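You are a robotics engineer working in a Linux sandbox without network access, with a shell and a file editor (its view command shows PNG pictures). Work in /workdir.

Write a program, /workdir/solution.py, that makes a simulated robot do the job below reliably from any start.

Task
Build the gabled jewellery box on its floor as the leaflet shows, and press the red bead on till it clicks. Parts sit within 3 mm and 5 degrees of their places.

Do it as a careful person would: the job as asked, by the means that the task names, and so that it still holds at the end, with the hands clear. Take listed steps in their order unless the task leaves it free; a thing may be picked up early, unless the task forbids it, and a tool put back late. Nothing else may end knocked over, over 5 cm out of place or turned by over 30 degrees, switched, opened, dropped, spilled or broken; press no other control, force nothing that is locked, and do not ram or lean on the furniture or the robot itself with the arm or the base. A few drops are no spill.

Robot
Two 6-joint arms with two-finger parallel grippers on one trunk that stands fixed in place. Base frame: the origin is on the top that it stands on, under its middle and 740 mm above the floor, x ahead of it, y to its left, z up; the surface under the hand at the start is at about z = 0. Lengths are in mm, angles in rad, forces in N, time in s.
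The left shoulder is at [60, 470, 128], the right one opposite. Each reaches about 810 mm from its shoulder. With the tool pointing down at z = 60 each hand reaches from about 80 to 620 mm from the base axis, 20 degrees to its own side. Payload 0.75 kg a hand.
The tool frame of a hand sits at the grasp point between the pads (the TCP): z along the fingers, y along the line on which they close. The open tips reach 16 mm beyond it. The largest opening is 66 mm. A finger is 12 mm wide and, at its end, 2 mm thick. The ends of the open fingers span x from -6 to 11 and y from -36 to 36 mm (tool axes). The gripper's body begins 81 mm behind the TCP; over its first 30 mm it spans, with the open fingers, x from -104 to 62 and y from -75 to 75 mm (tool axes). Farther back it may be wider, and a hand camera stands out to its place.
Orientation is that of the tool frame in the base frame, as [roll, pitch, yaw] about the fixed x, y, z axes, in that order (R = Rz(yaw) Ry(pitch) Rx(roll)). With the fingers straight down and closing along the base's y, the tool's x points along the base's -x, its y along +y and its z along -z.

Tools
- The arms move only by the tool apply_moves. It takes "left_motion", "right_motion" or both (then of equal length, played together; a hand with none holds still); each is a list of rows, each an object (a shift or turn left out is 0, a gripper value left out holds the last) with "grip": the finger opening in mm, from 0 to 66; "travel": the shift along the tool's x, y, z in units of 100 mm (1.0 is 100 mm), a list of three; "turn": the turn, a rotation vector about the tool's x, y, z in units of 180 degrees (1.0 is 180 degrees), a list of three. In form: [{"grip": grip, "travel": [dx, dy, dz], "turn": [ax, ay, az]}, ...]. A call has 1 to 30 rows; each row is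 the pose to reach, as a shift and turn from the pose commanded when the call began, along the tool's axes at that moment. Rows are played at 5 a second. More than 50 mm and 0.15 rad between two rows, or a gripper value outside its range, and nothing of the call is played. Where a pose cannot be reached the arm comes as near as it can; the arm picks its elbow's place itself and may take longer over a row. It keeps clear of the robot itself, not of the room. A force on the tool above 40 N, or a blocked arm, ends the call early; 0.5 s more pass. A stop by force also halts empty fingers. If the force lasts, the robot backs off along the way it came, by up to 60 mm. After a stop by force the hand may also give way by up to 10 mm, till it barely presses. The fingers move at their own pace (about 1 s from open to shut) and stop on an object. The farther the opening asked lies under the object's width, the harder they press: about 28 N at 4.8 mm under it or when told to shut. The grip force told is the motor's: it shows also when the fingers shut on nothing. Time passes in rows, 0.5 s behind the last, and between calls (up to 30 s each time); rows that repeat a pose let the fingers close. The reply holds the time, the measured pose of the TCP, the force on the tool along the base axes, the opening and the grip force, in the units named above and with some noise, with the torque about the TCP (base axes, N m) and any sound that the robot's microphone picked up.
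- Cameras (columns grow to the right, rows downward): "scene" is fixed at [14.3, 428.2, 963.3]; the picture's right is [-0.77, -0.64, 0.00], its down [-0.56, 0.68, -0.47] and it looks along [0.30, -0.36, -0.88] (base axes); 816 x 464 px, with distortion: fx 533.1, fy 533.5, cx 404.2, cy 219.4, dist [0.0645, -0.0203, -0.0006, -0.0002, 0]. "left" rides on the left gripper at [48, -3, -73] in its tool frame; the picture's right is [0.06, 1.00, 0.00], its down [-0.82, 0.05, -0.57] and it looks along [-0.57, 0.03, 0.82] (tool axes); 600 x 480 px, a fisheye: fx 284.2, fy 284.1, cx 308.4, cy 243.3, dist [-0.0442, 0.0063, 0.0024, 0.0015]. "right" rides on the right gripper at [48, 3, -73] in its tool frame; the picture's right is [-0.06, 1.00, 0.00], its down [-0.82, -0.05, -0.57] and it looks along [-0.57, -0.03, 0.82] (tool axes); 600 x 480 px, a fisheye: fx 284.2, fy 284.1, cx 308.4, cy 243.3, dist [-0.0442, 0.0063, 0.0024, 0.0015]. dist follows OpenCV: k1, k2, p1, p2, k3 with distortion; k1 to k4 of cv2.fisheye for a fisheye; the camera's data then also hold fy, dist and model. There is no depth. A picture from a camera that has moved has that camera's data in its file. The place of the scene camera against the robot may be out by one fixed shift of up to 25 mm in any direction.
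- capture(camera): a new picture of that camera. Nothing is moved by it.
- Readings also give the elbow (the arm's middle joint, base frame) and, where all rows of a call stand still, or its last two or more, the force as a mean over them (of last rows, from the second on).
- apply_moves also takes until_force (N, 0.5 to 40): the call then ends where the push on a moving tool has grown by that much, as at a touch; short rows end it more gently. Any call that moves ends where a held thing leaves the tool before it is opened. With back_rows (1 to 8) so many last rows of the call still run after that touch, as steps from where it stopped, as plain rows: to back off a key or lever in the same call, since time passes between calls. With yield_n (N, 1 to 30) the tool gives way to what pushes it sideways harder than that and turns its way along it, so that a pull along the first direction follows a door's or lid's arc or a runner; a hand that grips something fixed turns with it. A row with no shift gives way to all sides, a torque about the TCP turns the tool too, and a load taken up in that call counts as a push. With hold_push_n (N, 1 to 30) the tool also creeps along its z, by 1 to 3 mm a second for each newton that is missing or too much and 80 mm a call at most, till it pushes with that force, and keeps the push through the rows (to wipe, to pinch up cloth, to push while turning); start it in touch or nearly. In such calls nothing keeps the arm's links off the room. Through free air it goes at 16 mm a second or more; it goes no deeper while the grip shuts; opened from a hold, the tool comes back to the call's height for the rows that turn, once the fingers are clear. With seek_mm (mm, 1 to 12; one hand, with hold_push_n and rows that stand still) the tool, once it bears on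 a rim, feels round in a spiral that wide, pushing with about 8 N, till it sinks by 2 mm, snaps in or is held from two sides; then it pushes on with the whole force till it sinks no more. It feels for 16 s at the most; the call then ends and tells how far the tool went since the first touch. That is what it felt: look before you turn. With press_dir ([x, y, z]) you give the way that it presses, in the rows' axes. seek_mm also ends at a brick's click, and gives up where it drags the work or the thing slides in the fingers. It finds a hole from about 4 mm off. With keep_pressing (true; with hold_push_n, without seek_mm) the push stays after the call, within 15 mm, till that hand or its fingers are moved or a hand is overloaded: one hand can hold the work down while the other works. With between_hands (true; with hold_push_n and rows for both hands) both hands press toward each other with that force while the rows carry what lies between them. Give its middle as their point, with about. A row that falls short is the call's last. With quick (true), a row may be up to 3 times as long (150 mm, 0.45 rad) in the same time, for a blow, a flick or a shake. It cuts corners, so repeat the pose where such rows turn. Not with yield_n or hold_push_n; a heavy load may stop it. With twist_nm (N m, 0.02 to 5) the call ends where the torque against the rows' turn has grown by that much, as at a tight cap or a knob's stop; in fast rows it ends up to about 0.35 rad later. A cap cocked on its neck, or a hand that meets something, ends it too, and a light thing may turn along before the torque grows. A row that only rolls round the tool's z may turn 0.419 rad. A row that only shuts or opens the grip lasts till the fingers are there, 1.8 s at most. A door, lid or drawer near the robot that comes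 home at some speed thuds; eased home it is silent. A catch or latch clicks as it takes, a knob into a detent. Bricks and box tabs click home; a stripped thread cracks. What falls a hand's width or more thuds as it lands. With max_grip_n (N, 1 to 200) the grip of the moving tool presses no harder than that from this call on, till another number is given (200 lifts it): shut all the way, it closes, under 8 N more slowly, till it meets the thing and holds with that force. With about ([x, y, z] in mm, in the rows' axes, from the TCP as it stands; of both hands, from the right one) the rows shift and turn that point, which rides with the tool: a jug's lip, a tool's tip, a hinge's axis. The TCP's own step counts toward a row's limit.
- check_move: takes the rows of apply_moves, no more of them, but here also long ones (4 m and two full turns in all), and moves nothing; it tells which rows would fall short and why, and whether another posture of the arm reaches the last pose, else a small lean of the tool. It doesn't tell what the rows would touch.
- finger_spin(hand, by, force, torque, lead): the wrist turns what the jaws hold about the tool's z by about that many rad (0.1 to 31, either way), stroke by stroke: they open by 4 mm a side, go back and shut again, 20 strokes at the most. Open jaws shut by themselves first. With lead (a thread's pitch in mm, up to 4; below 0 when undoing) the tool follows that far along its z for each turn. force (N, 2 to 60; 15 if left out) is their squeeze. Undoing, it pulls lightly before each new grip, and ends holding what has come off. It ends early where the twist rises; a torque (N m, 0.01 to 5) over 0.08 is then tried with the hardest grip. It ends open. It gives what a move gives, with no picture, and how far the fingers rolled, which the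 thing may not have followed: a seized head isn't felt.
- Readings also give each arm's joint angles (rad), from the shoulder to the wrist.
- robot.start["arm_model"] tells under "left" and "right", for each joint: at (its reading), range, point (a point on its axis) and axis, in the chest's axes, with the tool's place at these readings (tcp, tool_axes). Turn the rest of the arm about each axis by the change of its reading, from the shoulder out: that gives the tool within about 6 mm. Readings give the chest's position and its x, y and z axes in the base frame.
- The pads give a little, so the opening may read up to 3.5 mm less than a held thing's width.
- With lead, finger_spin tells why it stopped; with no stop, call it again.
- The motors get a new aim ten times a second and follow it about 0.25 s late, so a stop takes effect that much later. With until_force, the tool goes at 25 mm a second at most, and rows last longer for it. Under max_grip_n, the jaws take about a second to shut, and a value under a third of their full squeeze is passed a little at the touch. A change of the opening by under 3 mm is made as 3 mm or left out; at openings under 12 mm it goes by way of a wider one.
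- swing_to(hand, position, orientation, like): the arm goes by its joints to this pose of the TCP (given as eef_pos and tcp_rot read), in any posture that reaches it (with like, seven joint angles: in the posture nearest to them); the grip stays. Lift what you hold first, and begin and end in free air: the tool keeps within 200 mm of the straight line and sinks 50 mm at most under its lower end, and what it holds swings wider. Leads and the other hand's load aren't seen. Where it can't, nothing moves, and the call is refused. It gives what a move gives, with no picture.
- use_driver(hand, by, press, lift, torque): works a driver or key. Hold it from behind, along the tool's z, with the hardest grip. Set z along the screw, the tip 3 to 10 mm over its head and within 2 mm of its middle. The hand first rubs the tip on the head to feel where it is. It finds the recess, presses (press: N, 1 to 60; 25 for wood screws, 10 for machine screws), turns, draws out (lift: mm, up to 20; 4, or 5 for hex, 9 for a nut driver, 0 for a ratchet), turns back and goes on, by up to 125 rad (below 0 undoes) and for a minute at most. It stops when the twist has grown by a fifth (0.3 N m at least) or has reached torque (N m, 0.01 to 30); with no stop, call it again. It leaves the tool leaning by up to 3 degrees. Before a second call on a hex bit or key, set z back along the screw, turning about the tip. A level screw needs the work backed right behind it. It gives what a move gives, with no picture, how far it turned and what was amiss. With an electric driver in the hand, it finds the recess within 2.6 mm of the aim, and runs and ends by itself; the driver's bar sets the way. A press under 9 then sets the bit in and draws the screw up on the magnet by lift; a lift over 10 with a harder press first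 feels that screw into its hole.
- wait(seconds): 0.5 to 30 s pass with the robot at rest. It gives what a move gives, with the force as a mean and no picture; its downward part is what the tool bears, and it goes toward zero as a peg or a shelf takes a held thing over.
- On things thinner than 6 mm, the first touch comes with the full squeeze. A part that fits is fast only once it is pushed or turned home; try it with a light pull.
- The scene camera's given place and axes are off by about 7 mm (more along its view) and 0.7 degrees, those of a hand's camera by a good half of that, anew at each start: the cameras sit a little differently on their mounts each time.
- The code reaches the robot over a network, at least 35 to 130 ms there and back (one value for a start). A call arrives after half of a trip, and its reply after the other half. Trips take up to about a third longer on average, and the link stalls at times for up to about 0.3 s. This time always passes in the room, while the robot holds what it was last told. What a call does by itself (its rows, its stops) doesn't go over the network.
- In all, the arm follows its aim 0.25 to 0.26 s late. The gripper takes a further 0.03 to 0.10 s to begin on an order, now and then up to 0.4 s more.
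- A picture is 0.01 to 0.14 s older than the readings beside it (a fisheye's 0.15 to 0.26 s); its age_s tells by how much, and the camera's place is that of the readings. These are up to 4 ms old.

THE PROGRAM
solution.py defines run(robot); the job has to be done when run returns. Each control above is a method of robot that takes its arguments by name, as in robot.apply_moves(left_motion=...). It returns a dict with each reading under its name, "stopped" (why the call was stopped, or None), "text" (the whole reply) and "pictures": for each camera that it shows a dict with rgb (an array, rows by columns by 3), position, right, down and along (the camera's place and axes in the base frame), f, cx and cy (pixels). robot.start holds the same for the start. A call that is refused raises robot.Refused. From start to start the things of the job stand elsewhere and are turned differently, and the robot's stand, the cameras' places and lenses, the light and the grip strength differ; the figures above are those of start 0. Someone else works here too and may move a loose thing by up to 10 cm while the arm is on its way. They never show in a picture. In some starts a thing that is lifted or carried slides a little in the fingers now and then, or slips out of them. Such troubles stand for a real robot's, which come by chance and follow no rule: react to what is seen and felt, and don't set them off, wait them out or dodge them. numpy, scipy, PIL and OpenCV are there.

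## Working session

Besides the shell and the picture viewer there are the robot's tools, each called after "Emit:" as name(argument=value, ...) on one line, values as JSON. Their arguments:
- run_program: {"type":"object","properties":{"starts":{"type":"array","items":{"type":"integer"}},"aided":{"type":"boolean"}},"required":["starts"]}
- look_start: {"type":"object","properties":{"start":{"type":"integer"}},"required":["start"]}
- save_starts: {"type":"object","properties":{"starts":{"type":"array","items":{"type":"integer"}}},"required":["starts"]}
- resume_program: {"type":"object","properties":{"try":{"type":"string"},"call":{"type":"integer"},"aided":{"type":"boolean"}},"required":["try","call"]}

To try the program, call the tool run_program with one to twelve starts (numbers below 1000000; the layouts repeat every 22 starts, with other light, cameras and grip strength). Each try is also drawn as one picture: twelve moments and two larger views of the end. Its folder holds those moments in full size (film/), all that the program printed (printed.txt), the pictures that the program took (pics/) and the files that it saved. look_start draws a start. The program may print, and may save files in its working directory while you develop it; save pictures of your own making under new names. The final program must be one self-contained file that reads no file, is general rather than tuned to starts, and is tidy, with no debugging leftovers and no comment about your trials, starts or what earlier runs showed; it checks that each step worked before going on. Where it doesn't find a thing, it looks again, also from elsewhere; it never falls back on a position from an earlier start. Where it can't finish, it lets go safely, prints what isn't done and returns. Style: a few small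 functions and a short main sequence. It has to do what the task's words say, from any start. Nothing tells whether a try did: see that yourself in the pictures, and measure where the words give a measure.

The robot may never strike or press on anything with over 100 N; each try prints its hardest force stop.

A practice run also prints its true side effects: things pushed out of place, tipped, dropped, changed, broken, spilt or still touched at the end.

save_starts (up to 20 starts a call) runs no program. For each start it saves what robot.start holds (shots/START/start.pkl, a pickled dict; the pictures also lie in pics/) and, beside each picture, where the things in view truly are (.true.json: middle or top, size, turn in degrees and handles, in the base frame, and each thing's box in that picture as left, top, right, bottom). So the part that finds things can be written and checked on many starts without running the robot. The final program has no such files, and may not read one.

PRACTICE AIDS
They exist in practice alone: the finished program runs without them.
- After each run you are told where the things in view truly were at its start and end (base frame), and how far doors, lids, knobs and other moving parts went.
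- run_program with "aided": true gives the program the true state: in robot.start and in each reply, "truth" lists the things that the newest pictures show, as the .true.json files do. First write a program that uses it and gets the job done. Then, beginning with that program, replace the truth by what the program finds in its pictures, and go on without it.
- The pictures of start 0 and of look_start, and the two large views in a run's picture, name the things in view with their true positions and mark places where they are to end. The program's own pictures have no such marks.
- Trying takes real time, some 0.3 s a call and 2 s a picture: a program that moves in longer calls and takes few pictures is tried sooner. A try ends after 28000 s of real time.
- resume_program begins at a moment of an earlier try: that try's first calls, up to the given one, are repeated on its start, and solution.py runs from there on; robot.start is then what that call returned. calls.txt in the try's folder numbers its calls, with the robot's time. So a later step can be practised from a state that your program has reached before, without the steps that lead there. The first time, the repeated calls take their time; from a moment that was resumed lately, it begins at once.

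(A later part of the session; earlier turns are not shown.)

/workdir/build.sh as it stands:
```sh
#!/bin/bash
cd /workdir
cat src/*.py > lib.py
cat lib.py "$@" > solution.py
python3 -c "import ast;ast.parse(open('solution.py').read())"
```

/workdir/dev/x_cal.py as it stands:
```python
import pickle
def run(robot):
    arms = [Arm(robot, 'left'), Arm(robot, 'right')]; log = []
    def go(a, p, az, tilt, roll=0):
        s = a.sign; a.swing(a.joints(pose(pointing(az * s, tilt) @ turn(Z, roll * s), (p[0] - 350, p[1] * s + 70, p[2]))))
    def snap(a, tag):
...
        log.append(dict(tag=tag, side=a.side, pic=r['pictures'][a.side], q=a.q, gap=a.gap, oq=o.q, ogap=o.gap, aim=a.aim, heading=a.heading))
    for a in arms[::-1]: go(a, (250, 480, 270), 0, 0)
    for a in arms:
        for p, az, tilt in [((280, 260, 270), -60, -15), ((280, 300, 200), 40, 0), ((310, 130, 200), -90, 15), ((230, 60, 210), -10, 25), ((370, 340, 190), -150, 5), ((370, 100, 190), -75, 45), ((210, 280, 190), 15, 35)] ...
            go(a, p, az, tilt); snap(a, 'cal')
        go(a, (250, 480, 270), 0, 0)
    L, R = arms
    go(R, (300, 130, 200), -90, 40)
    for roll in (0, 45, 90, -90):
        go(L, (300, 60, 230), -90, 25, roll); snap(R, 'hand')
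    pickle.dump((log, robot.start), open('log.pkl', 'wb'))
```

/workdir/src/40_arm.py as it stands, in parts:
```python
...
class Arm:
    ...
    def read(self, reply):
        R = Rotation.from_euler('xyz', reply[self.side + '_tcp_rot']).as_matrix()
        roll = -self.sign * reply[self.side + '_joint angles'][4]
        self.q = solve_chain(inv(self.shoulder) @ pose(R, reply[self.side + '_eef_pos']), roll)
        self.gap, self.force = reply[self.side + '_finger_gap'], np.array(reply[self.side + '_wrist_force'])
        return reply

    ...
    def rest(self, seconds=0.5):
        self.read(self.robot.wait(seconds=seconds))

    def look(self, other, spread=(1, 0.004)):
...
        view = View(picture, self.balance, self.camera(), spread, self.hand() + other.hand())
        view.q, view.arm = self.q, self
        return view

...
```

Emit:
run_program(starts=[0,4,7,8,9,12,13,15,16,18])

```text
start 0: the program crashed; ended at 6 s after 5 calls; force stops 0; side effects: none; picture: runs/013_start0/film.png
truly, at the start (base frame, mm): grooved post middle [434.0, 312.0, 60.0], turned -90.0 degrees; grooved post middle [376.0, 312.0, 60.0], turned -90.0 degrees; grooved post middle [318.0, 312.0, 60.0], turned -90.0 degrees; grooved post middle [260.0, 312.0, 60.0], turned -90.0 degrees; long wall middle [264.0, -275.0, 50.0], turned -90.0 degrees; short wall middle [264.0, -422.0, 50.0], turned -90.0 degrees; long wall middle [206.0, -275.0, 50.0], turned -90.0 degrees; short wall middle [206.0, -422.0, 50.0], turned -90.0 degrees; ring insert middle [392.0, -269.0, 38.0], turned -17.0 degrees; eaves frame middle [412.0, 170.0, 24.0], turned -90.0 degrees; pointed gable middle [334.0, -422.0, 45.0], turned -90.0 degrees; pointed gable middle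 [409.0, -422.0, 45.0], turned -90.0 degrees; roof panel middle [303.0, 170.0, 25.0], turned -90.0 degrees; roof panel middle [182.0, 172.0, 25.0], turned 77.0 degrees; ridge beam middle [119.0, -194.0, 11.0], turned 105.0 degrees; ridge bead middle [204.0, 312.0, 20.0], turned -90.0 degrees
truly, at the end (base frame, mm): grooved post middle [434.0, 312.0, 60.0], turned -90.0 degrees; grooved post middle [376.0, 312.0, 60.0], turned -90.0 degrees; grooved post middle [318.0, 312.0, 60.0], turned -90.0 degrees; grooved post middle [260.0, 312.0, 60.0], turned -90.0 degrees; long wall middle [264.0, -275.0, 50.0], turned -90.0 degrees; short wall middle [264.0, -422.0, 50.0], turned -90.0 degrees; long wall middle [206.0, -275.0, 50.0], turned -90.0 degrees; short wall middle [206.0, -422.0, 50.0], turned -90.0 degrees; ring insert middle [392.0, -269.0, 38.0], turned -17.0 degrees; eaves frame middle [412.0, 170.0, 24.0], turned -90.0 degrees; pointed gable middle [334.0, -422.0, 45.0], turned -90.0 degrees; pointed gable middle [409.0, -422.0, 45.0], turned -90.0 degrees; roof panel middle [303.0, 170.0, 25.0], turned -90.0 degrees; roof panel middle [182.0, 172.0, 25.0], turned 77.0 degrees; ridge beam middle [119.0, -194.0, 11.0], turned 105.0 degrees; ridge bead middle [204.0, 312.0, 20.0], turned -90.0 degrees
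Traceback (most recent call last):
  File "solution.py", line 631, in run
    go(a, p, az, tilt); snap(a, 'cal')
                        ~~~~^^^^^^^^^^
  File "solution.py", line 626, in snap
    a.rest(); r = a.read(robot.capture(camera=a.side)); o = arms[a is arms[0]]; o.read(r)
                  ~~~~~~^^^^^^^^^^^^^^^^^^^^^^^^^^^^^^
  File "solution.py", line 564, in read
    R = Rotation.from_euler('xyz', reply[self.side + '_tcp_rot']).as_matrix()
                                   ~~~~~^^^^^^^^^^^^^^^^^^^^^^^^
KeyError: 'left_tcp_rot'

start 4: the program crashed; ended at 7 s after 5 calls; force stops 0; side effects: none; picture: runs/013_start4/film.png
truly, at the start (base frame, mm): grooved post middle [484.0, 312.0, 60.0], turned -90.0 degrees; grooved post middle [426.0, 312.0, 60.0], turned -90.0 degrees; grooved post middle [368.0, 312.0, 60.0], turned -90.0 degrees; grooved post middle [310.0, 312.0, 60.0], turned -90.0 degrees; long wall middle [314.0, -275.0, 50.0], turned -90.0 degrees; short wall middle [314.0, -422.0, 50.0], turned -90.0 degrees; long wall middle [256.0, -275.0, 50.0], turned -90.0 degrees; short wall middle [256.0, -422.0, 50.0], turned -90.0 degrees; ring insert middle [413.0, -262.0, 38.0], turned -177.0 degrees; eaves frame middle [462.0, 170.0, 24.0], turned -90.0 degrees; pointed gable middle [384.0, -422.0, 45.0], turned -90.0 degrees; pointed gable middle [459.0, -422.0, 45.0], turned -90.0 degrees; roof panel middle [353.0, 170.0, 25.0], turned -90.0 degrees; roof panel middle [192.0, 97.0, 20.0], turned 77.0 degrees; ridge beam middle [213.0, -130.0, 21.0], turned 173.0 degrees; ridge bead middle [310.0, 56.0, 20.0], turned -70.0 degrees
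truly, at the end (base frame, mm): grooved post middle [484.0, 312.0, 60.0], turned -90.0 degrees; grooved post middle [426.0, 312.0, 60.0], turned -90.0 degrees; grooved post middle [368.0, 312.0, 60.0], turned -90.0 degrees; grooved post middle [310.0, 312.0, 60.0], turned -90.0 degrees; long wall middle [314.0, -275.0, 50.0], turned -90.0 degrees; short wall middle [314.0, -422.0, 50.0], turned -90.0 degrees; long wall middle [256.0, -275.0, 50.0], turned -90.0 degrees; short wall middle [256.0, -422.0, 50.0], turned -90.0 degrees; ring insert middle [413.0, -262.0, 38.0], turned -177.0 degrees; eaves frame middle [462.0, 170.0, 24.0], turned -90.0 degrees; pointed gable middle [384.0, -422.0, 45.0], turned -90.0 degrees; pointed gable middle [459.0, -422.0, 45.0], turned -90.0 degrees; roof panel middle [353.0, 170.0, 25.0], turned -90.0 degrees; roof panel middle [192.0, 97.0, 20.0], turned 77.0 degrees; ridge beam middle [213.0, -130.0, 21.0], turned 173.0 degrees; ridge bead middle [310.0, 56.0, 20.0], turned -70.0 degrees
Traceback (most recent call last):
  File "solution.py", line 631, in run
    go(a, p, az, tilt); snap(a, 'cal')
                        ~~~~^^^^^^^^^^
  File "solution.py", line 626, in snap
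    a.rest(); r = a.read(robot.capture(camera=a.side)); o = arms[a is arms[0]]; o.read(r)
                  ~~~~~~^^^^^^^^^^^^^^^^^^^^^^^^^^^^^^
  File "solution.py", line 564, in read
    R = Rotation.from_euler('xyz', reply[self.side + '_tcp_rot']).as_matrix()
                                   ~~~~~^^^^^^^^^^^^^^^^^^^^^^^^
KeyError: 'left_tcp_rot'

start 7: the program crashed; ended at 6 s after 5 calls; force stops 0; side effects: none; picture: runs/013_start7/film.png
truly, at the start (base frame, mm): grooved post middle [434.0, 312.0, 60.0], turned -90.0 degrees; grooved post middle [376.0, 312.0, 60.0], turned -90.0 degrees; grooved post middle [318.0, 312.0, 60.0], turned -90.0 degrees; grooved post middle [260.0, 312.0, 60.0], turned -90.0 degrees; long wall middle [264.0, -275.0, 50.0], turned -90.0 degrees; short wall middle [264.0, -422.0, 50.0], turned -90.0 degrees; long wall middle [206.0, -275.0, 50.0], turned -90.0 degrees; short wall middle [206.0, -422.0, 50.0], turned -90.0 degrees; ring insert middle [403.0, -268.0, 38.0], turned 115.0 degrees; eaves frame middle [412.0, 170.0, 24.0], turned -90.0 degrees; pointed gable middle [334.0, -422.0, 45.0], turned -90.0 degrees; pointed gable middle [409.0, -422.0, 45.0], turned -90.0 degrees; roof panel middle [303.0, 170.0, 25.0], turned -90.0 degrees; roof panel middle [167.0, 200.0, 24.0], turned 179.0 degrees; ridge beam middle [138.0, -7.0, 18.0], turned 124.0 degrees; ridge bead middle [102.0, 268.0, 8.0], turned -147.0 degrees
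truly, at the end (base frame, mm): grooved post middle [434.0, 312.0, 60.0], turned -90.0 degrees; grooved post middle [376.0, 312.0, 60.0], turned -90.0 degrees; grooved post middle [318.0, 312.0, 60.0], turned -90.0 degrees; grooved post middle [260.0, 312.0, 60.0], turned -90.0 degrees; long wall middle [264.0, -275.0, 50.0], turned -90.0 degrees; short wall middle [264.0, -422.0, 50.0], turned -90.0 degrees; long wall middle [206.0, -275.0, 50.0], turned -90.0 degrees; short wall middle [206.0, -422.0, 50.0], turned -90.0 degrees; ring insert middle [403.0, -268.0, 38.0], turned 115.0 degrees; eaves frame middle [412.0, 170.0, 24.0], turned -90.0 degrees; pointed gable middle [334.0, -422.0, 45.0], turned -90.0 degrees; pointed gable middle [409.0, -422.0, 45.0], turned -90.0 degrees; roof panel middle [303.0, 170.0, 25.0], turned -90.0 degrees; roof panel middle [167.0, 200.0, 24.0], turned 179.0 degrees; ridge beam middle [138.0, -7.0, 18.0], turned 124.0 degrees; ridge bead middle [102.0, 268.0, 8.0], turned -147.0 degrees
Traceback (most recent call last):
  File "solution.py", line 631, in run
    go(a, p, az, tilt); snap(a, 'cal')
                        ~~~~^^^^^^^^^^
  File "solution.py", line 626, in snap
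    a.rest(); r = a.read(robot.capture(camera=a.side)); o = arms[a is arms[0]]; o.read(r)
                  ~~~~~~^^^^^^^^^^^^^^^^^^^^^^^^^^^^^^
  File "solution.py", line 564, in read
    R = Rotation.from_euler('xyz', reply[self.side + '_tcp_rot']).as_matrix()
                                   ~~~~~^^^^^^^^^^^^^^^^^^^^^^^^
KeyError: 'left_tcp_rot'

start 8: the program crashed; ended at 7 s after 5 calls; force stops 0; side effects: none; picture: runs/013_start8/film.png
truly, at the start (base frame, mm): grooved post middle [484.0, 312.0, 60.0], turned -90.0 degrees; grooved post middle [426.0, 312.0, 60.0], turned -90.0 degrees; grooved post middle [368.0, 312.0, 60.0], turned -90.0 degrees; grooved post middle [310.0, 312.0, 60.0], turned -90.0 degrees; long wall middle [314.0, -275.0, 50.0], turned -90.0 degrees; short wall middle [314.0, -422.0, 50.0], turned -90.0 degrees; long wall middle [256.0, -275.0, 50.0], turned -90.0 degrees; short wall middle [256.0, -422.0, 50.0], turned -90.0 degrees; ring insert middle [423.0, -274.0, 38.0], turned 142.0 degrees; eaves frame middle [462.0, 170.0, 24.0], turned -90.0 degrees; pointed gable middle [384.0, -422.0, 45.0], turned -90.0 degrees; pointed gable middle [459.0, -422.0, 45.0], turned -90.0 degrees; roof panel middle [353.0, 170.0, 25.0], turned -90.0 degrees; roof panel middle [189.0, -1.0, 13.0], turned 92.0 degrees; ridge beam middle [220.0, -156.0, 22.0], turned 1.0 degrees; ridge bead middle [225.0, 280.0, 20.0], turned 169.0 degrees
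truly, at the end (base frame, mm): grooved post middle [484.0, 312.0, 60.0], turned -90.0 degrees; grooved post middle [426.0, 312.0, 60.0], turned -90.0 degrees; grooved post middle [368.0, 312.0, 60.0], turned -90.0 degrees; grooved post middle [310.0, 312.0, 60.0], turned -90.0 degrees; long wall middle [314.0, -275.0, 50.0], turned -90.0 degrees; short wall middle [314.0, -422.0, 50.0], turned -90.0 degrees; long wall middle [256.0, -275.0, 50.0], turned -90.0 degrees; short wall middle [256.0, -422.0, 50.0], turned -90.0 degrees; ring insert middle [423.0, -274.0, 38.0], turned 142.0 degrees; eaves frame middle [462.0, 170.0, 24.0], turned -90.0 degrees; pointed gable middle [384.0, -422.0, 45.0], turned -90.0 degrees; pointed gable middle [459.0, -422.0, 45.0], turned -90.0 degrees; roof panel middle [353.0, 170.0, 25.0], turned -90.0 degrees; roof panel middle [189.0, -1.0, 13.0], turned 92.0 degrees; ridge beam middle [220.0, -156.0, 22.0], turned 1.0 degrees; ridge bead middle [225.0, 280.0, 20.0], turned 169.0 degrees
Traceback (most recent call last):
  File "solution.py", line 631, in run
    go(a, p, az, tilt); snap(a, 'cal')
                        ~~~~^^^^^^^^^^
  File "solution.py", line 626, in snap
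    a.rest(); r = a.read(robot.capture(camera=a.side)); o = arms[a is arms[0]]; o.read(r)
                  ~~~~~~^^^^^^^^^^^^^^^^^^^^^^^^^^^^^^
  File "solution.py", line 564, in read
    R = Rotation.from_euler('xyz', reply[self.side + '_tcp_rot']).as_matrix()
                                   ~~~~~^^^^^^^^^^^^^^^^^^^^^^^^
KeyError: 'left_tcp_rot'

start 9: the program crashed; ended at 7 s after 5 calls; force stops 0; side effects: none; picture: runs/013_start9/film.png
truly, at the start (base frame, mm): grooved post middle [434.0, 312.0, 60.0], turned -90.0 degrees; grooved post middle [376.0, 312.0, 60.0], turned -90.0 degrees; grooved post middle [318.0, 312.0, 60.0], turned -90.0 degrees; grooved post middle [260.0, 312.0, 60.0], turned -90.0 degrees; long wall middle [264.0, -275.0, 50.0], turned -90.0 degrees; short wall middle [264.0, -422.0, 50.0], turned -90.0 degrees; long wall middle [206.0, -275.0, 50.0], turned -90.0 degrees; short wall middle [206.0, -422.0, 50.0], turned -90.0 degrees; ring insert middle [416.0, -275.0, 38.0], turned -90.0 degrees; eaves frame middle [412.0, 170.0, 24.0], turned -90.0 degrees; pointed gable middle [334.0, -422.0, 45.0], turned -90.0 degrees; pointed gable middle [409.0, -422.0, 45.0], turned -90.0 degrees; roof panel middle [303.0, 170.0, 25.0], turned -90.0 degrees; roof panel middle [134.0, 199.0, 13.0], turned 87.0 degrees; ridge beam middle [178.0, -58.0, 23.0], turned -18.0 degrees; ridge bead middle [175.0, 85.0, 20.0], turned -40.0 degrees
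truly, at the end (base frame, mm): grooved post middle [434.0, 312.0, 60.0], turned -90.0 degrees; grooved post middle [376.0, 312.0, 60.0], turned -90.0 degrees; grooved post middle [318.0, 312.0, 60.0], turned -90.0 degrees; grooved post middle [260.0, 312.0, 60.0], turned -90.0 degrees; long wall middle [264.0, -275.0, 50.0], turned -90.0 degrees; short wall middle [264.0, -422.0, 50.0], turned -90.0 degrees; long wall middle [206.0, -275.0, 50.0], turned -90.0 degrees; short wall middle [206.0, -422.0, 50.0], turned -90.0 degrees; ring insert middle [416.0, -275.0, 38.0], turned -90.0 degrees; eaves frame middle [412.0, 170.0, 24.0], turned -90.0 degrees; pointed gable middle [334.0, -422.0, 45.0], turned -90.0 degrees; pointed gable middle [409.0, -422.0, 45.0], turned -90.0 degrees; roof panel middle [303.0, 170.0, 25.0], turned -90.0 degrees; roof panel middle [134.0, 199.0, 13.0], turned 87.0 degrees; ridge beam middle [178.0, -58.0, 23.0], turned -18.0 degrees; ridge bead middle [175.0, 85.0, 20.0], turned -40.0 degrees
Traceback (most recent call last):
  File "solution.py", line 631, in run
    go(a, p, az, tilt); snap(a, 'cal')
                        ~~~~^^^^^^^^^^
  File "solution.py", line 626, in snap
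    a.rest(); r = a.read(robot.capture(camera=a.side)); o = arms[a is arms[0]]; o.read(r)
                  ~~~~~~^^^^^^^^^^^^^^^^^^^^^^^^^^^^^^
  File "solution.py", line 564, in read
    R = Rotation.from_euler('xyz', reply[self.side + '_tcp_rot']).as_matrix()
                                   ~~~~~^^^^^^^^^^^^^^^^^^^^^^^^
KeyError: 'left_tcp_rot'

start 12: the program crashed; ended at 7 s after 5 calls; force stops 0; side effects: none; picture: runs/013_start12/film.png
truly, at the start (base frame, mm): grooved post middle [484.0, 312.0, 60.0], turned -90.0 degrees; grooved post middle [426.0, 312.0, 60.0], turned -90.0 degrees; grooved post middle [368.0, 312.0, 60.0], turned -90.0 degrees; grooved post middle [310.0, 312.0, 60.0], turned -90.0 degrees; long wall middle [314.0, -275.0, 50.0], turned -90.0 degrees; short wall middle [314.0, -422.0, 50.0], turned -90.0 degrees; long wall middle [256.0, -275.0, 50.0], turned -90.0 degrees; short wall middle [256.0, -422.0, 50.0], turned -90.0 degrees; ring insert middle [423.0, -275.0, 38.0], turned 29.0 degrees; eaves frame middle [462.0, 170.0, 24.0], turned -90.0 degrees; pointed gable middle [384.0, -422.0, 45.0], turned -90.0 degrees; pointed gable middle [459.0, -422.0, 45.0], turned -90.0 degrees; roof panel middle [353.0, 170.0, 25.0], turned -90.0 degrees; roof panel middle [262.0, 59.0, 25.0], turned -88.0 degrees; ridge beam middle [203.0, -40.0, 11.0], turned -90.0 degrees; ridge bead middle [181.0, 232.0, 8.0], turned -76.0 degrees
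truly, at the end (base frame, mm): grooved post middle [484.0, 312.0, 60.0], turned -90.0 degrees; grooved post middle [426.0, 312.0, 60.0], turned -90.0 degrees; grooved post middle [368.0, 312.0, 60.0], turned -90.0 degrees; grooved post middle [310.0, 312.0, 60.0], turned -90.0 degrees; long wall middle [314.0, -275.0, 50.0], turned -90.0 degrees; short wall middle [314.0, -422.0, 50.0], turned -90.0 degrees; long wall middle [256.0, -275.0, 50.0], turned -90.0 degrees; short wall middle [256.0, -422.0, 50.0], turned -90.0 degrees; ring insert middle [423.0, -275.0, 38.0], turned 29.0 degrees; eaves frame middle [462.0, 170.0, 24.0], turned -90.0 degrees; pointed gable middle [384.0, -422.0, 45.0], turned -90.0 degrees; pointed gable middle [459.0, -422.0, 45.0], turned -90.0 degrees; roof panel middle [353.0, 170.0, 25.0], turned -90.0 degrees; roof panel middle [262.0, 59.0, 25.0], turned -88.0 degrees; ridge beam middle [203.0, -40.0, 11.0], turned -90.0 degrees; ridge bead middle [181.0, 232.0, 8.0], turned -76.0 degrees
Traceback (most recent call last):
  File "solution.py", line 631, in run
    go(a, p, az, tilt); snap(a, 'cal')
                        ~~~~^^^^^^^^^^
  File "solution.py", line 626, in snap
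    a.rest(); r = a.read(robot.capture(camera=a.side)); o = arms[a is arms[0]]; o.read(r)
                  ~~~~~~^^^^^^^^^^^^^^^^^^^^^^^^^^^^^^
  File "solution.py", line 564, in read
    R = Rotation.from_euler('xyz', reply[self.side + '_tcp_rot']).as_matrix()
                                   ~~~~~^^^^^^^^^^^^^^^^^^^^^^^^
KeyError: 'left_tcp_rot'

start 13: the program crashed; ended at 7 s after 5 calls; force stops 0; side effects: none; picture: runs/013_start13/film.png
truly, at the start (base frame, mm): grooved post middle [434.0, 312.0, 60.0], turned -90.0 degrees; grooved post middle [376.0, 312.0, 60.0], turned -90.0 degrees; grooved post middle [318.0, 312.0, 60.0], turned -90.0 degrees; grooved post middle [260.0, 312.0, 60.0], turned -90.0 degrees; long wall middle [264.0, -275.0, 50.0], turned -90.0 degrees; short wall middle [264.0, -422.0, 50.0], turned -90.0 degrees; long wall middle [206.0, -275.0, 50.0], turned -90.0 degrees; short wall middle [206.0, -422.0, 50.0], turned -90.0 degrees; ring insert middle [416.0, -275.0, 38.0], turned -90.0 degrees; eaves frame middle [412.0, 170.0, 24.0], turned -90.0 degrees; pointed gable middle [334.0, -422.0, 45.0], turned -90.0 degrees; pointed gable middle [409.0, -422.0, 45.0], turned -90.0 degrees; roof panel middle [303.0, 170.0, 25.0], turned -90.0 degrees; roof panel middle [215.0, 170.0, 25.0], turned -90.0 degrees; ridge beam middle [140.0, -35.0, 11.0], turned 76.0 degrees; ridge bead middle [112.0, 123.0, 8.0], turned -144.0 degrees
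truly, at the end (base frame, mm): grooved post middle [434.0, 312.0, 60.0], turned -90.0 degrees; grooved post middle [376.0, 312.0, 60.0], turned -90.0 degrees; grooved post middle [318.0, 312.0, 60.0], turned -90.0 degrees; grooved post middle [260.0, 312.0, 60.0], turned -90.0 degrees; long wall middle [264.0, -275.0, 50.0], turned -90.0 degrees; short wall middle [264.0, -422.0, 50.0], turned -90.0 degrees; long wall middle [206.0, -275.0, 50.0], turned -90.0 degrees; short wall middle [206.0, -422.0, 50.0], turned -90.0 degrees; ring insert middle [416.0, -275.0, 38.0], turned -90.0 degrees; eaves frame middle [412.0, 170.0, 24.0], turned -90.0 degrees; pointed gable middle [334.0, -422.0, 45.0], turned -90.0 degrees; pointed gable middle [409.0, -422.0, 45.0], turned -90.0 degrees; roof panel middle [303.0, 170.0, 25.0], turned -90.0 degrees; roof panel middle [215.0, 170.0, 25.0], turned -90.0 degrees; ridge beam middle [140.0, -35.0, 11.0], turned 76.0 degrees; ridge bead middle [112.0, 123.0, 8.0], turned -144.0 degrees
Traceback (most recent call last):
  File "solution.py", line 631, in run
    go(a, p, az, tilt); snap(a, 'cal')
                        ~~~~^^^^^^^^^^
  File "solution.py", line 626, in snap
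    a.rest(); r = a.read(robot.capture(camera=a.side)); o = arms[a is arms[0]]; o.read(r)
                  ~~~~~~^^^^^^^^^^^^^^^^^^^^^^^^^^^^^^
  File "solution.py", line 564, in read
    R = Rotation.from_euler('xyz', reply[self.side + '_tcp_rot']).as_matrix()
                                   ~~~~~^^^^^^^^^^^^^^^^^^^^^^^^
KeyError: 'left_tcp_rot'

start 15: the program crashed; ended at 7 s after 5 calls; force stops 0; side effects: none; picture: runs/013_start15/film.png
truly, at the start (base frame, mm): grooved post middle [434.0, 312.0, 60.0], turned -90.0 degrees; grooved post middle [376.0, 312.0, 60.0], turned -90.0 degrees; grooved post middle [318.0, 312.0, 60.0], turned -90.0 degrees; grooved post middle [260.0, 312.0, 60.0], turned -90.0 degrees; long wall middle [264.0, -275.0, 50.0], turned -90.0 degrees; short wall middle [264.0, -422.0, 50.0], turned -90.0 degrees; long wall middle [206.0, -275.0, 50.0], turned -90.0 degrees; short wall middle [206.0, -422.0, 50.0], turned -90.0 degrees; ring insert middle [357.0, -236.0, 38.0], turned 176.0 degrees; eaves frame middle [412.0, 170.0, 24.0], turned -90.0 degrees; pointed gable middle [334.0, -422.0, 45.0], turned -90.0 degrees; pointed gable middle [409.0, -422.0, 45.0], turned -90.0 degrees; roof panel middle [303.0, 170.0, 25.0], turned -90.0 degrees; roof panel middle [114.0, 273.0, 13.0], turned -89.0 degrees; ridge beam middle [161.0, 63.0, 19.0], turned 108.0 degrees; ridge bead middle [245.0, 182.0, 20.0], turned -18.0 degrees
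truly, at the end (base frame, mm): grooved post middle [434.0, 312.0, 60.0], turned -90.0 degrees; grooved post middle [376.0, 312.0, 60.0], turned -90.0 degrees; grooved post middle [318.0, 312.0, 60.0], turned -90.0 degrees; grooved post middle [260.0, 312.0, 60.0], turned -90.0 degrees; long wall middle [264.0, -275.0, 50.0], turned -90.0 degrees; short wall middle [264.0, -422.0, 50.0], turned -90.0 degrees; long wall middle [206.0, -275.0, 50.0], turned -90.0 degrees; short wall middle [206.0, -422.0, 50.0], turned -90.0 degrees; ring insert middle [357.0, -236.0, 38.0], turned 176.0 degrees; eaves frame middle [412.0, 170.0, 24.0], turned -90.0 degrees; pointed gable middle [334.0, -422.0, 45.0], turned -90.0 degrees; pointed gable middle [409.0, -422.0, 45.0], turned -90.0 degrees; roof panel middle [303.0, 170.0, 25.0], turned -90.0 degrees; roof panel middle [114.0, 273.0, 13.0], turned -89.0 degrees; ridge beam middle [161.0, 63.0, 19.0], turned 108.0 degrees; ridge bead middle [245.0, 182.0, 20.0], turned -18.0 degrees
Traceback (most recent call last):
  File "solution.py", line 631, in run
    go(a, p, az, tilt); snap(a, 'cal')
                        ~~~~^^^^^^^^^^
  File "solution.py", line 626, in snap
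    a.rest(); r = a.read(robot.capture(camera=a.side)); o = arms[a is arms[0]]; o.read(r)
                  ~~~~~~^^^^^^^^^^^^^^^^^^^^^^^^^^^^^^
  File "solution.py", line 564, in read
    R = Rotation.from_euler('xyz', reply[self.side + '_tcp_rot']).as_matrix()
                                   ~~~~~^^^^^^^^^^^^^^^^^^^^^^^^
KeyError: 'left_tcp_rot'

start 16: the program crashed; ended at 7 s after 5 calls; force stops 0; side effects: none; picture: runs/013_start16/film.png
truly, at the start (base frame, mm): grooved post middle [434.0, 312.0, 60.0], turned -90.0 degrees; grooved post middle [376.0, 312.0, 60.0], turned -90.0 degrees; grooved post middle [318.0, 312.0, 60.0], turned -90.0 degrees; grooved post middle [260.0, 312.0, 60.0], turned -90.0 degrees; long wall middle [264.0, -275.0, 50.0], turned -90.0 degrees; short wall middle [264.0, -422.0, 50.0], turned -90.0 degrees; long wall middle [206.0, -275.0, 50.0], turned -90.0 degrees; short wall middle [206.0, -422.0, 50.0], turned -90.0 degrees; ring insert middle [360.0, -284.0, 38.0], turned -84.0 degrees; eaves frame middle [412.0, 170.0, 24.0], turned -90.0 degrees; pointed gable middle [334.0, -422.0, 45.0], turned -90.0 degrees; pointed gable middle [409.0, -422.0, 45.0], turned -90.0 degrees; roof panel middle [303.0, 170.0, 25.0], turned -90.0 degrees; roof panel middle [124.0, 66.0, 19.0], turned -105.0 degrees; ridge beam middle [128.0, -224.0, 17.0], turned -61.0 degrees; ridge bead middle [245.0, 183.0, 20.0], turned -171.0 degrees
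truly, at the end (base frame, mm): grooved post middle [434.0, 312.0, 60.0], turned -90.0 degrees; grooved post middle [376.0, 312.0, 60.0], turned -90.0 degrees; grooved post middle [318.0, 312.0, 60.0], turned -90.0 degrees; grooved post middle [260.0, 312.0, 60.0], turned -90.0 degrees; long wall middle [264.0, -275.0, 50.0], turned -90.0 degrees; short wall middle [264.0, -422.0, 50.0], turned -90.0 degrees; long wall middle [206.0, -275.0, 50.0], turned -90.0 degrees; short wall middle [206.0, -422.0, 50.0], turned -90.0 degrees; ring insert middle [360.0, -284.0, 38.0], turned -84.0 degrees; eaves frame middle [412.0, 170.0, 24.0], turned -90.0 degrees; pointed gable middle [334.0, -422.0, 45.0], turned -90.0 degrees; pointed gable middle [409.0, -422.0, 45.0], turned -90.0 degrees; roof panel middle [303.0, 170.0, 25.0], turned -90.0 degrees; roof panel middle [124.0, 66.0, 19.0], turned -105.0 degrees; ridge beam middle [128.0, -224.0, 17.0], turned -61.0 degrees; ridge bead middle [245.0, 183.0, 20.0], turned -171.0 degrees
Traceback (most recent call last):
  File "solution.py", line 631, in run
    go(a, p, az, tilt); snap(a, 'cal')
                        ~~~~^^^^^^^^^^
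  File "solution.py", line 626, in snap
    a.rest(); r = a.read(robot.capture(camera=a.side)); o = arms[a is arms[0]]; o.read(r)
                  ~~~~~~^^^^^^^^^^^^^^^^^^^^^^^^^^^^^^
  File "solution.py", line 564, in read
    R = Rotation.from_euler('xyz', reply[self.side + '_tcp_rot']).as_matrix()
                                   ~~~~~^^^^^^^^^^^^^^^^^^^^^^^^
KeyError: 'left_tcp_rot'

start 18: the program crashed; ended at 7 s after 5 calls; force stops 0; side effects: none; picture: runs/013_start18/film.png
truly, at the start (base frame, mm): grooved post middle [434.0, 312.0, 60.0], turned -90.0 degrees; grooved post middle [376.0, 312.0, 60.0], turned -90.0 degrees; grooved post middle [318.0, 312.0, 60.0], turned -90.0 degrees; grooved post middle [260.0, 312.0, 60.0], turned -90.0 degrees; long wall middle [264.0, -275.0, 50.0], turned -90.0 degrees; short wall middle [264.0, -422.0, 50.0], turned -90.0 degrees; long wall middle [206.0, -275.0, 50.0], turned -90.0 degrees; short wall middle [206.0, -422.0, 50.0], turned -90.0 degrees; ring insert middle [381.0, -246.0, 38.0], turned 173.0 degrees; eaves frame middle [418.0, 162.0, 24.0], turned 88.0 degrees; pointed gable middle [334.0, -422.0, 45.0], turned -90.0 degrees; pointed gable middle [409.0, -422.0, 45.0], turned -90.0 degrees; roof panel middle [303.0, 170.0, 25.0], turned -90.0 degrees; roof panel middle [114.0, 218.0, 13.0], turned 104.0 degrees; ridge beam middle [161.0, -99.0, 20.0], turned -120.0 degrees; ridge bead middle [245.0, 128.0, 20.0], turned 177.0 degrees
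truly, at the end (base frame, mm): grooved post middle [434.0, 312.0, 60.0], turned -90.0 degrees; grooved post middle [376.0, 312.0, 60.0], turned -90.0 degrees; grooved post middle [318.0, 312.0, 60.0], turned -90.0 degrees; grooved post middle [260.0, 312.0, 60.0], turned -90.0 degrees; long wall middle [264.0, -275.0, 50.0], turned -90.0 degrees; short wall middle [264.0, -422.0, 50.0], turned -90.0 degrees; long wall middle [206.0, -275.0, 50.0], turned -90.0 degrees; short wall middle [206.0, -422.0, 50.0], turned -90.0 degrees; ring insert middle [381.0, -246.0, 38.0], turned 173.0 degrees; eaves frame middle [418.0, 162.0, 24.0], turned 88.0 degrees; pointed gable middle [334.0, -422.0, 45.0], turned -90.0 degrees; pointed gable middle [409.0, -422.0, 45.0], turned -90.0 degrees; roof panel middle [303.0, 170.0, 25.0], turned -90.0 degrees; roof panel middle [114.0, 218.0, 13.0], turned 104.0 degrees; ridge beam middle [161.0, -99.0, 20.0], turned -120.0 degrees; ridge bead middle [245.0, 128.0, 20.0], turned 177.0 degrees
Traceback (most recent call last):
  File "solution.py", line 631, in run
    go(a, p, az, tilt); snap(a, 'cal')
                        ~~~~^^^^^^^^^^
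  File "solution.py", line 626, in snap
    a.rest(); r = a.read(robot.capture(camera=a.side)); o = arms[a is arms[0]]; o.read(r)
                  ~~~~~~^^^^^^^^^^^^^^^^^^^^^^^^^^^^^^
  File "solution.py", line 564, in read
    R = Rotation.from_euler('xyz', reply[self.side + '_tcp_rot']).as_matrix()
                                   ~~~~~^^^^^^^^^^^^^^^^^^^^^^^^
KeyError: 'left_tcp_rot'
```

```bash
cd /workdir
python3 - <<'EOF'
p='/workdir/src/40_arm.py'; s=open(p).read()
s=s.replace("picture = self.read(self.robot.capture(camera=self.side))['pictures'][self.side]","picture = self.robot.capture(camera=self.side)['pictures'][self.side]")
open(p,'w').write(s)
p='/workdir/dev/x_cal.py'; s=open(p).read()
s=s.replace("a.rest(); r = a.read(robot.capture(camera=a.side)); o = arms[a is arms[0]]; o.read(r)","o = arms[a is arms[0]]; o.read(a.read(robot.wait(seconds=0.5))); r = robot.capture(camera=a.side)")
open(p,'w').write(s)
EOF
./build.sh dev/x_cal.py
```

```text
(no output)
```

Emit:
run_program(starts=[13])

```text
start 13: the program ran to its end; ended at 71 s after 59 calls; force stops 0; side effects: none; picture: runs/014_start13/film.png
truly, at the start (base frame, mm): grooved post middle [434.0, 312.0, 60.0], turned -90.0 degrees; grooved post middle [376.0, 312.0, 60.0], turned -90.0 degrees; grooved post middle [318.0, 312.0, 60.0], turned -90.0 degrees; grooved post middle [260.0, 312.0, 60.0], turned -90.0 degrees; long wall middle [264.0, -275.0, 50.0], turned -90.0 degrees; short wall middle [264.0, -422.0, 50.0], turned -90.0 degrees; long wall middle [206.0, -275.0, 50.0], turned -90.0 degrees; short wall middle [206.0, -422.0, 50.0], turned -90.0 degrees; ring insert middle [416.0, -275.0, 38.0], turned -90.0 degrees; eaves frame middle [412.0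, 170.0, 24.0], turned -90.0 degrees; pointed gable middle [334.0, -422.0, 45.0], turned -90.0 degrees; pointed gable middle [409.0, -422.0, 45.0], turned -90.0 degrees; roof panel middle [303.0, 170.0, 25.0], turned -90.0 degrees; roof panel middle [215.0, 170.0, 25.0], turned -90.0 degrees; ridge beam middle [140.0, -35.0, 11.0], turned 76.0 degrees; ridge bead middle [112.0, 123.0, 8.0], turned -144.0 degrees
truly, at the end (base frame, mm): grooved post middle [434.0, 312.0, 60.0], turned -90.0 degrees; grooved post middle [376.0, 312.0, 60.0], turned -90.0 degrees; grooved post middle [318.0, 312.0, 60.0], turned -90.0 degrees; grooved post middle [260.0, 312.0, 60.0], turned -90.0 degrees; long wall middle [264.0, -275.0, 50.0], turned -90.0 degrees; short wall middle [264.0, -422.0, 50.0], turned -90.0 degrees; long wall middle [206.0, -275.0, 50.0], turned -90.0 degrees; short wall middle [206.0, -422.0, 50.0], turned -90.0 degrees; ring insert middle [416.0, -275.0, 38.0], turned -90.0 degrees; eaves frame middle [412.0, 170.0, 24.0], turned -90.0 degrees; pointed gable middle [334.0, -422.0, 45.0], turned -90.0 degrees; pointed gable middle [409.0, -422.0, 45.0], turned -90.0 degrees; roof panel middle [303.0, 170.0, 25.0], turned -90.0 degrees; roof panel middle [215.0, 170.0, 25.0], turned -90.0 degrees; ridge beam middle [140.0, -35.0, 11.0], turned 76.0 degrees; ridge bead middle [112.0, 123.0, 8.0], turned -144.0 degrees
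```

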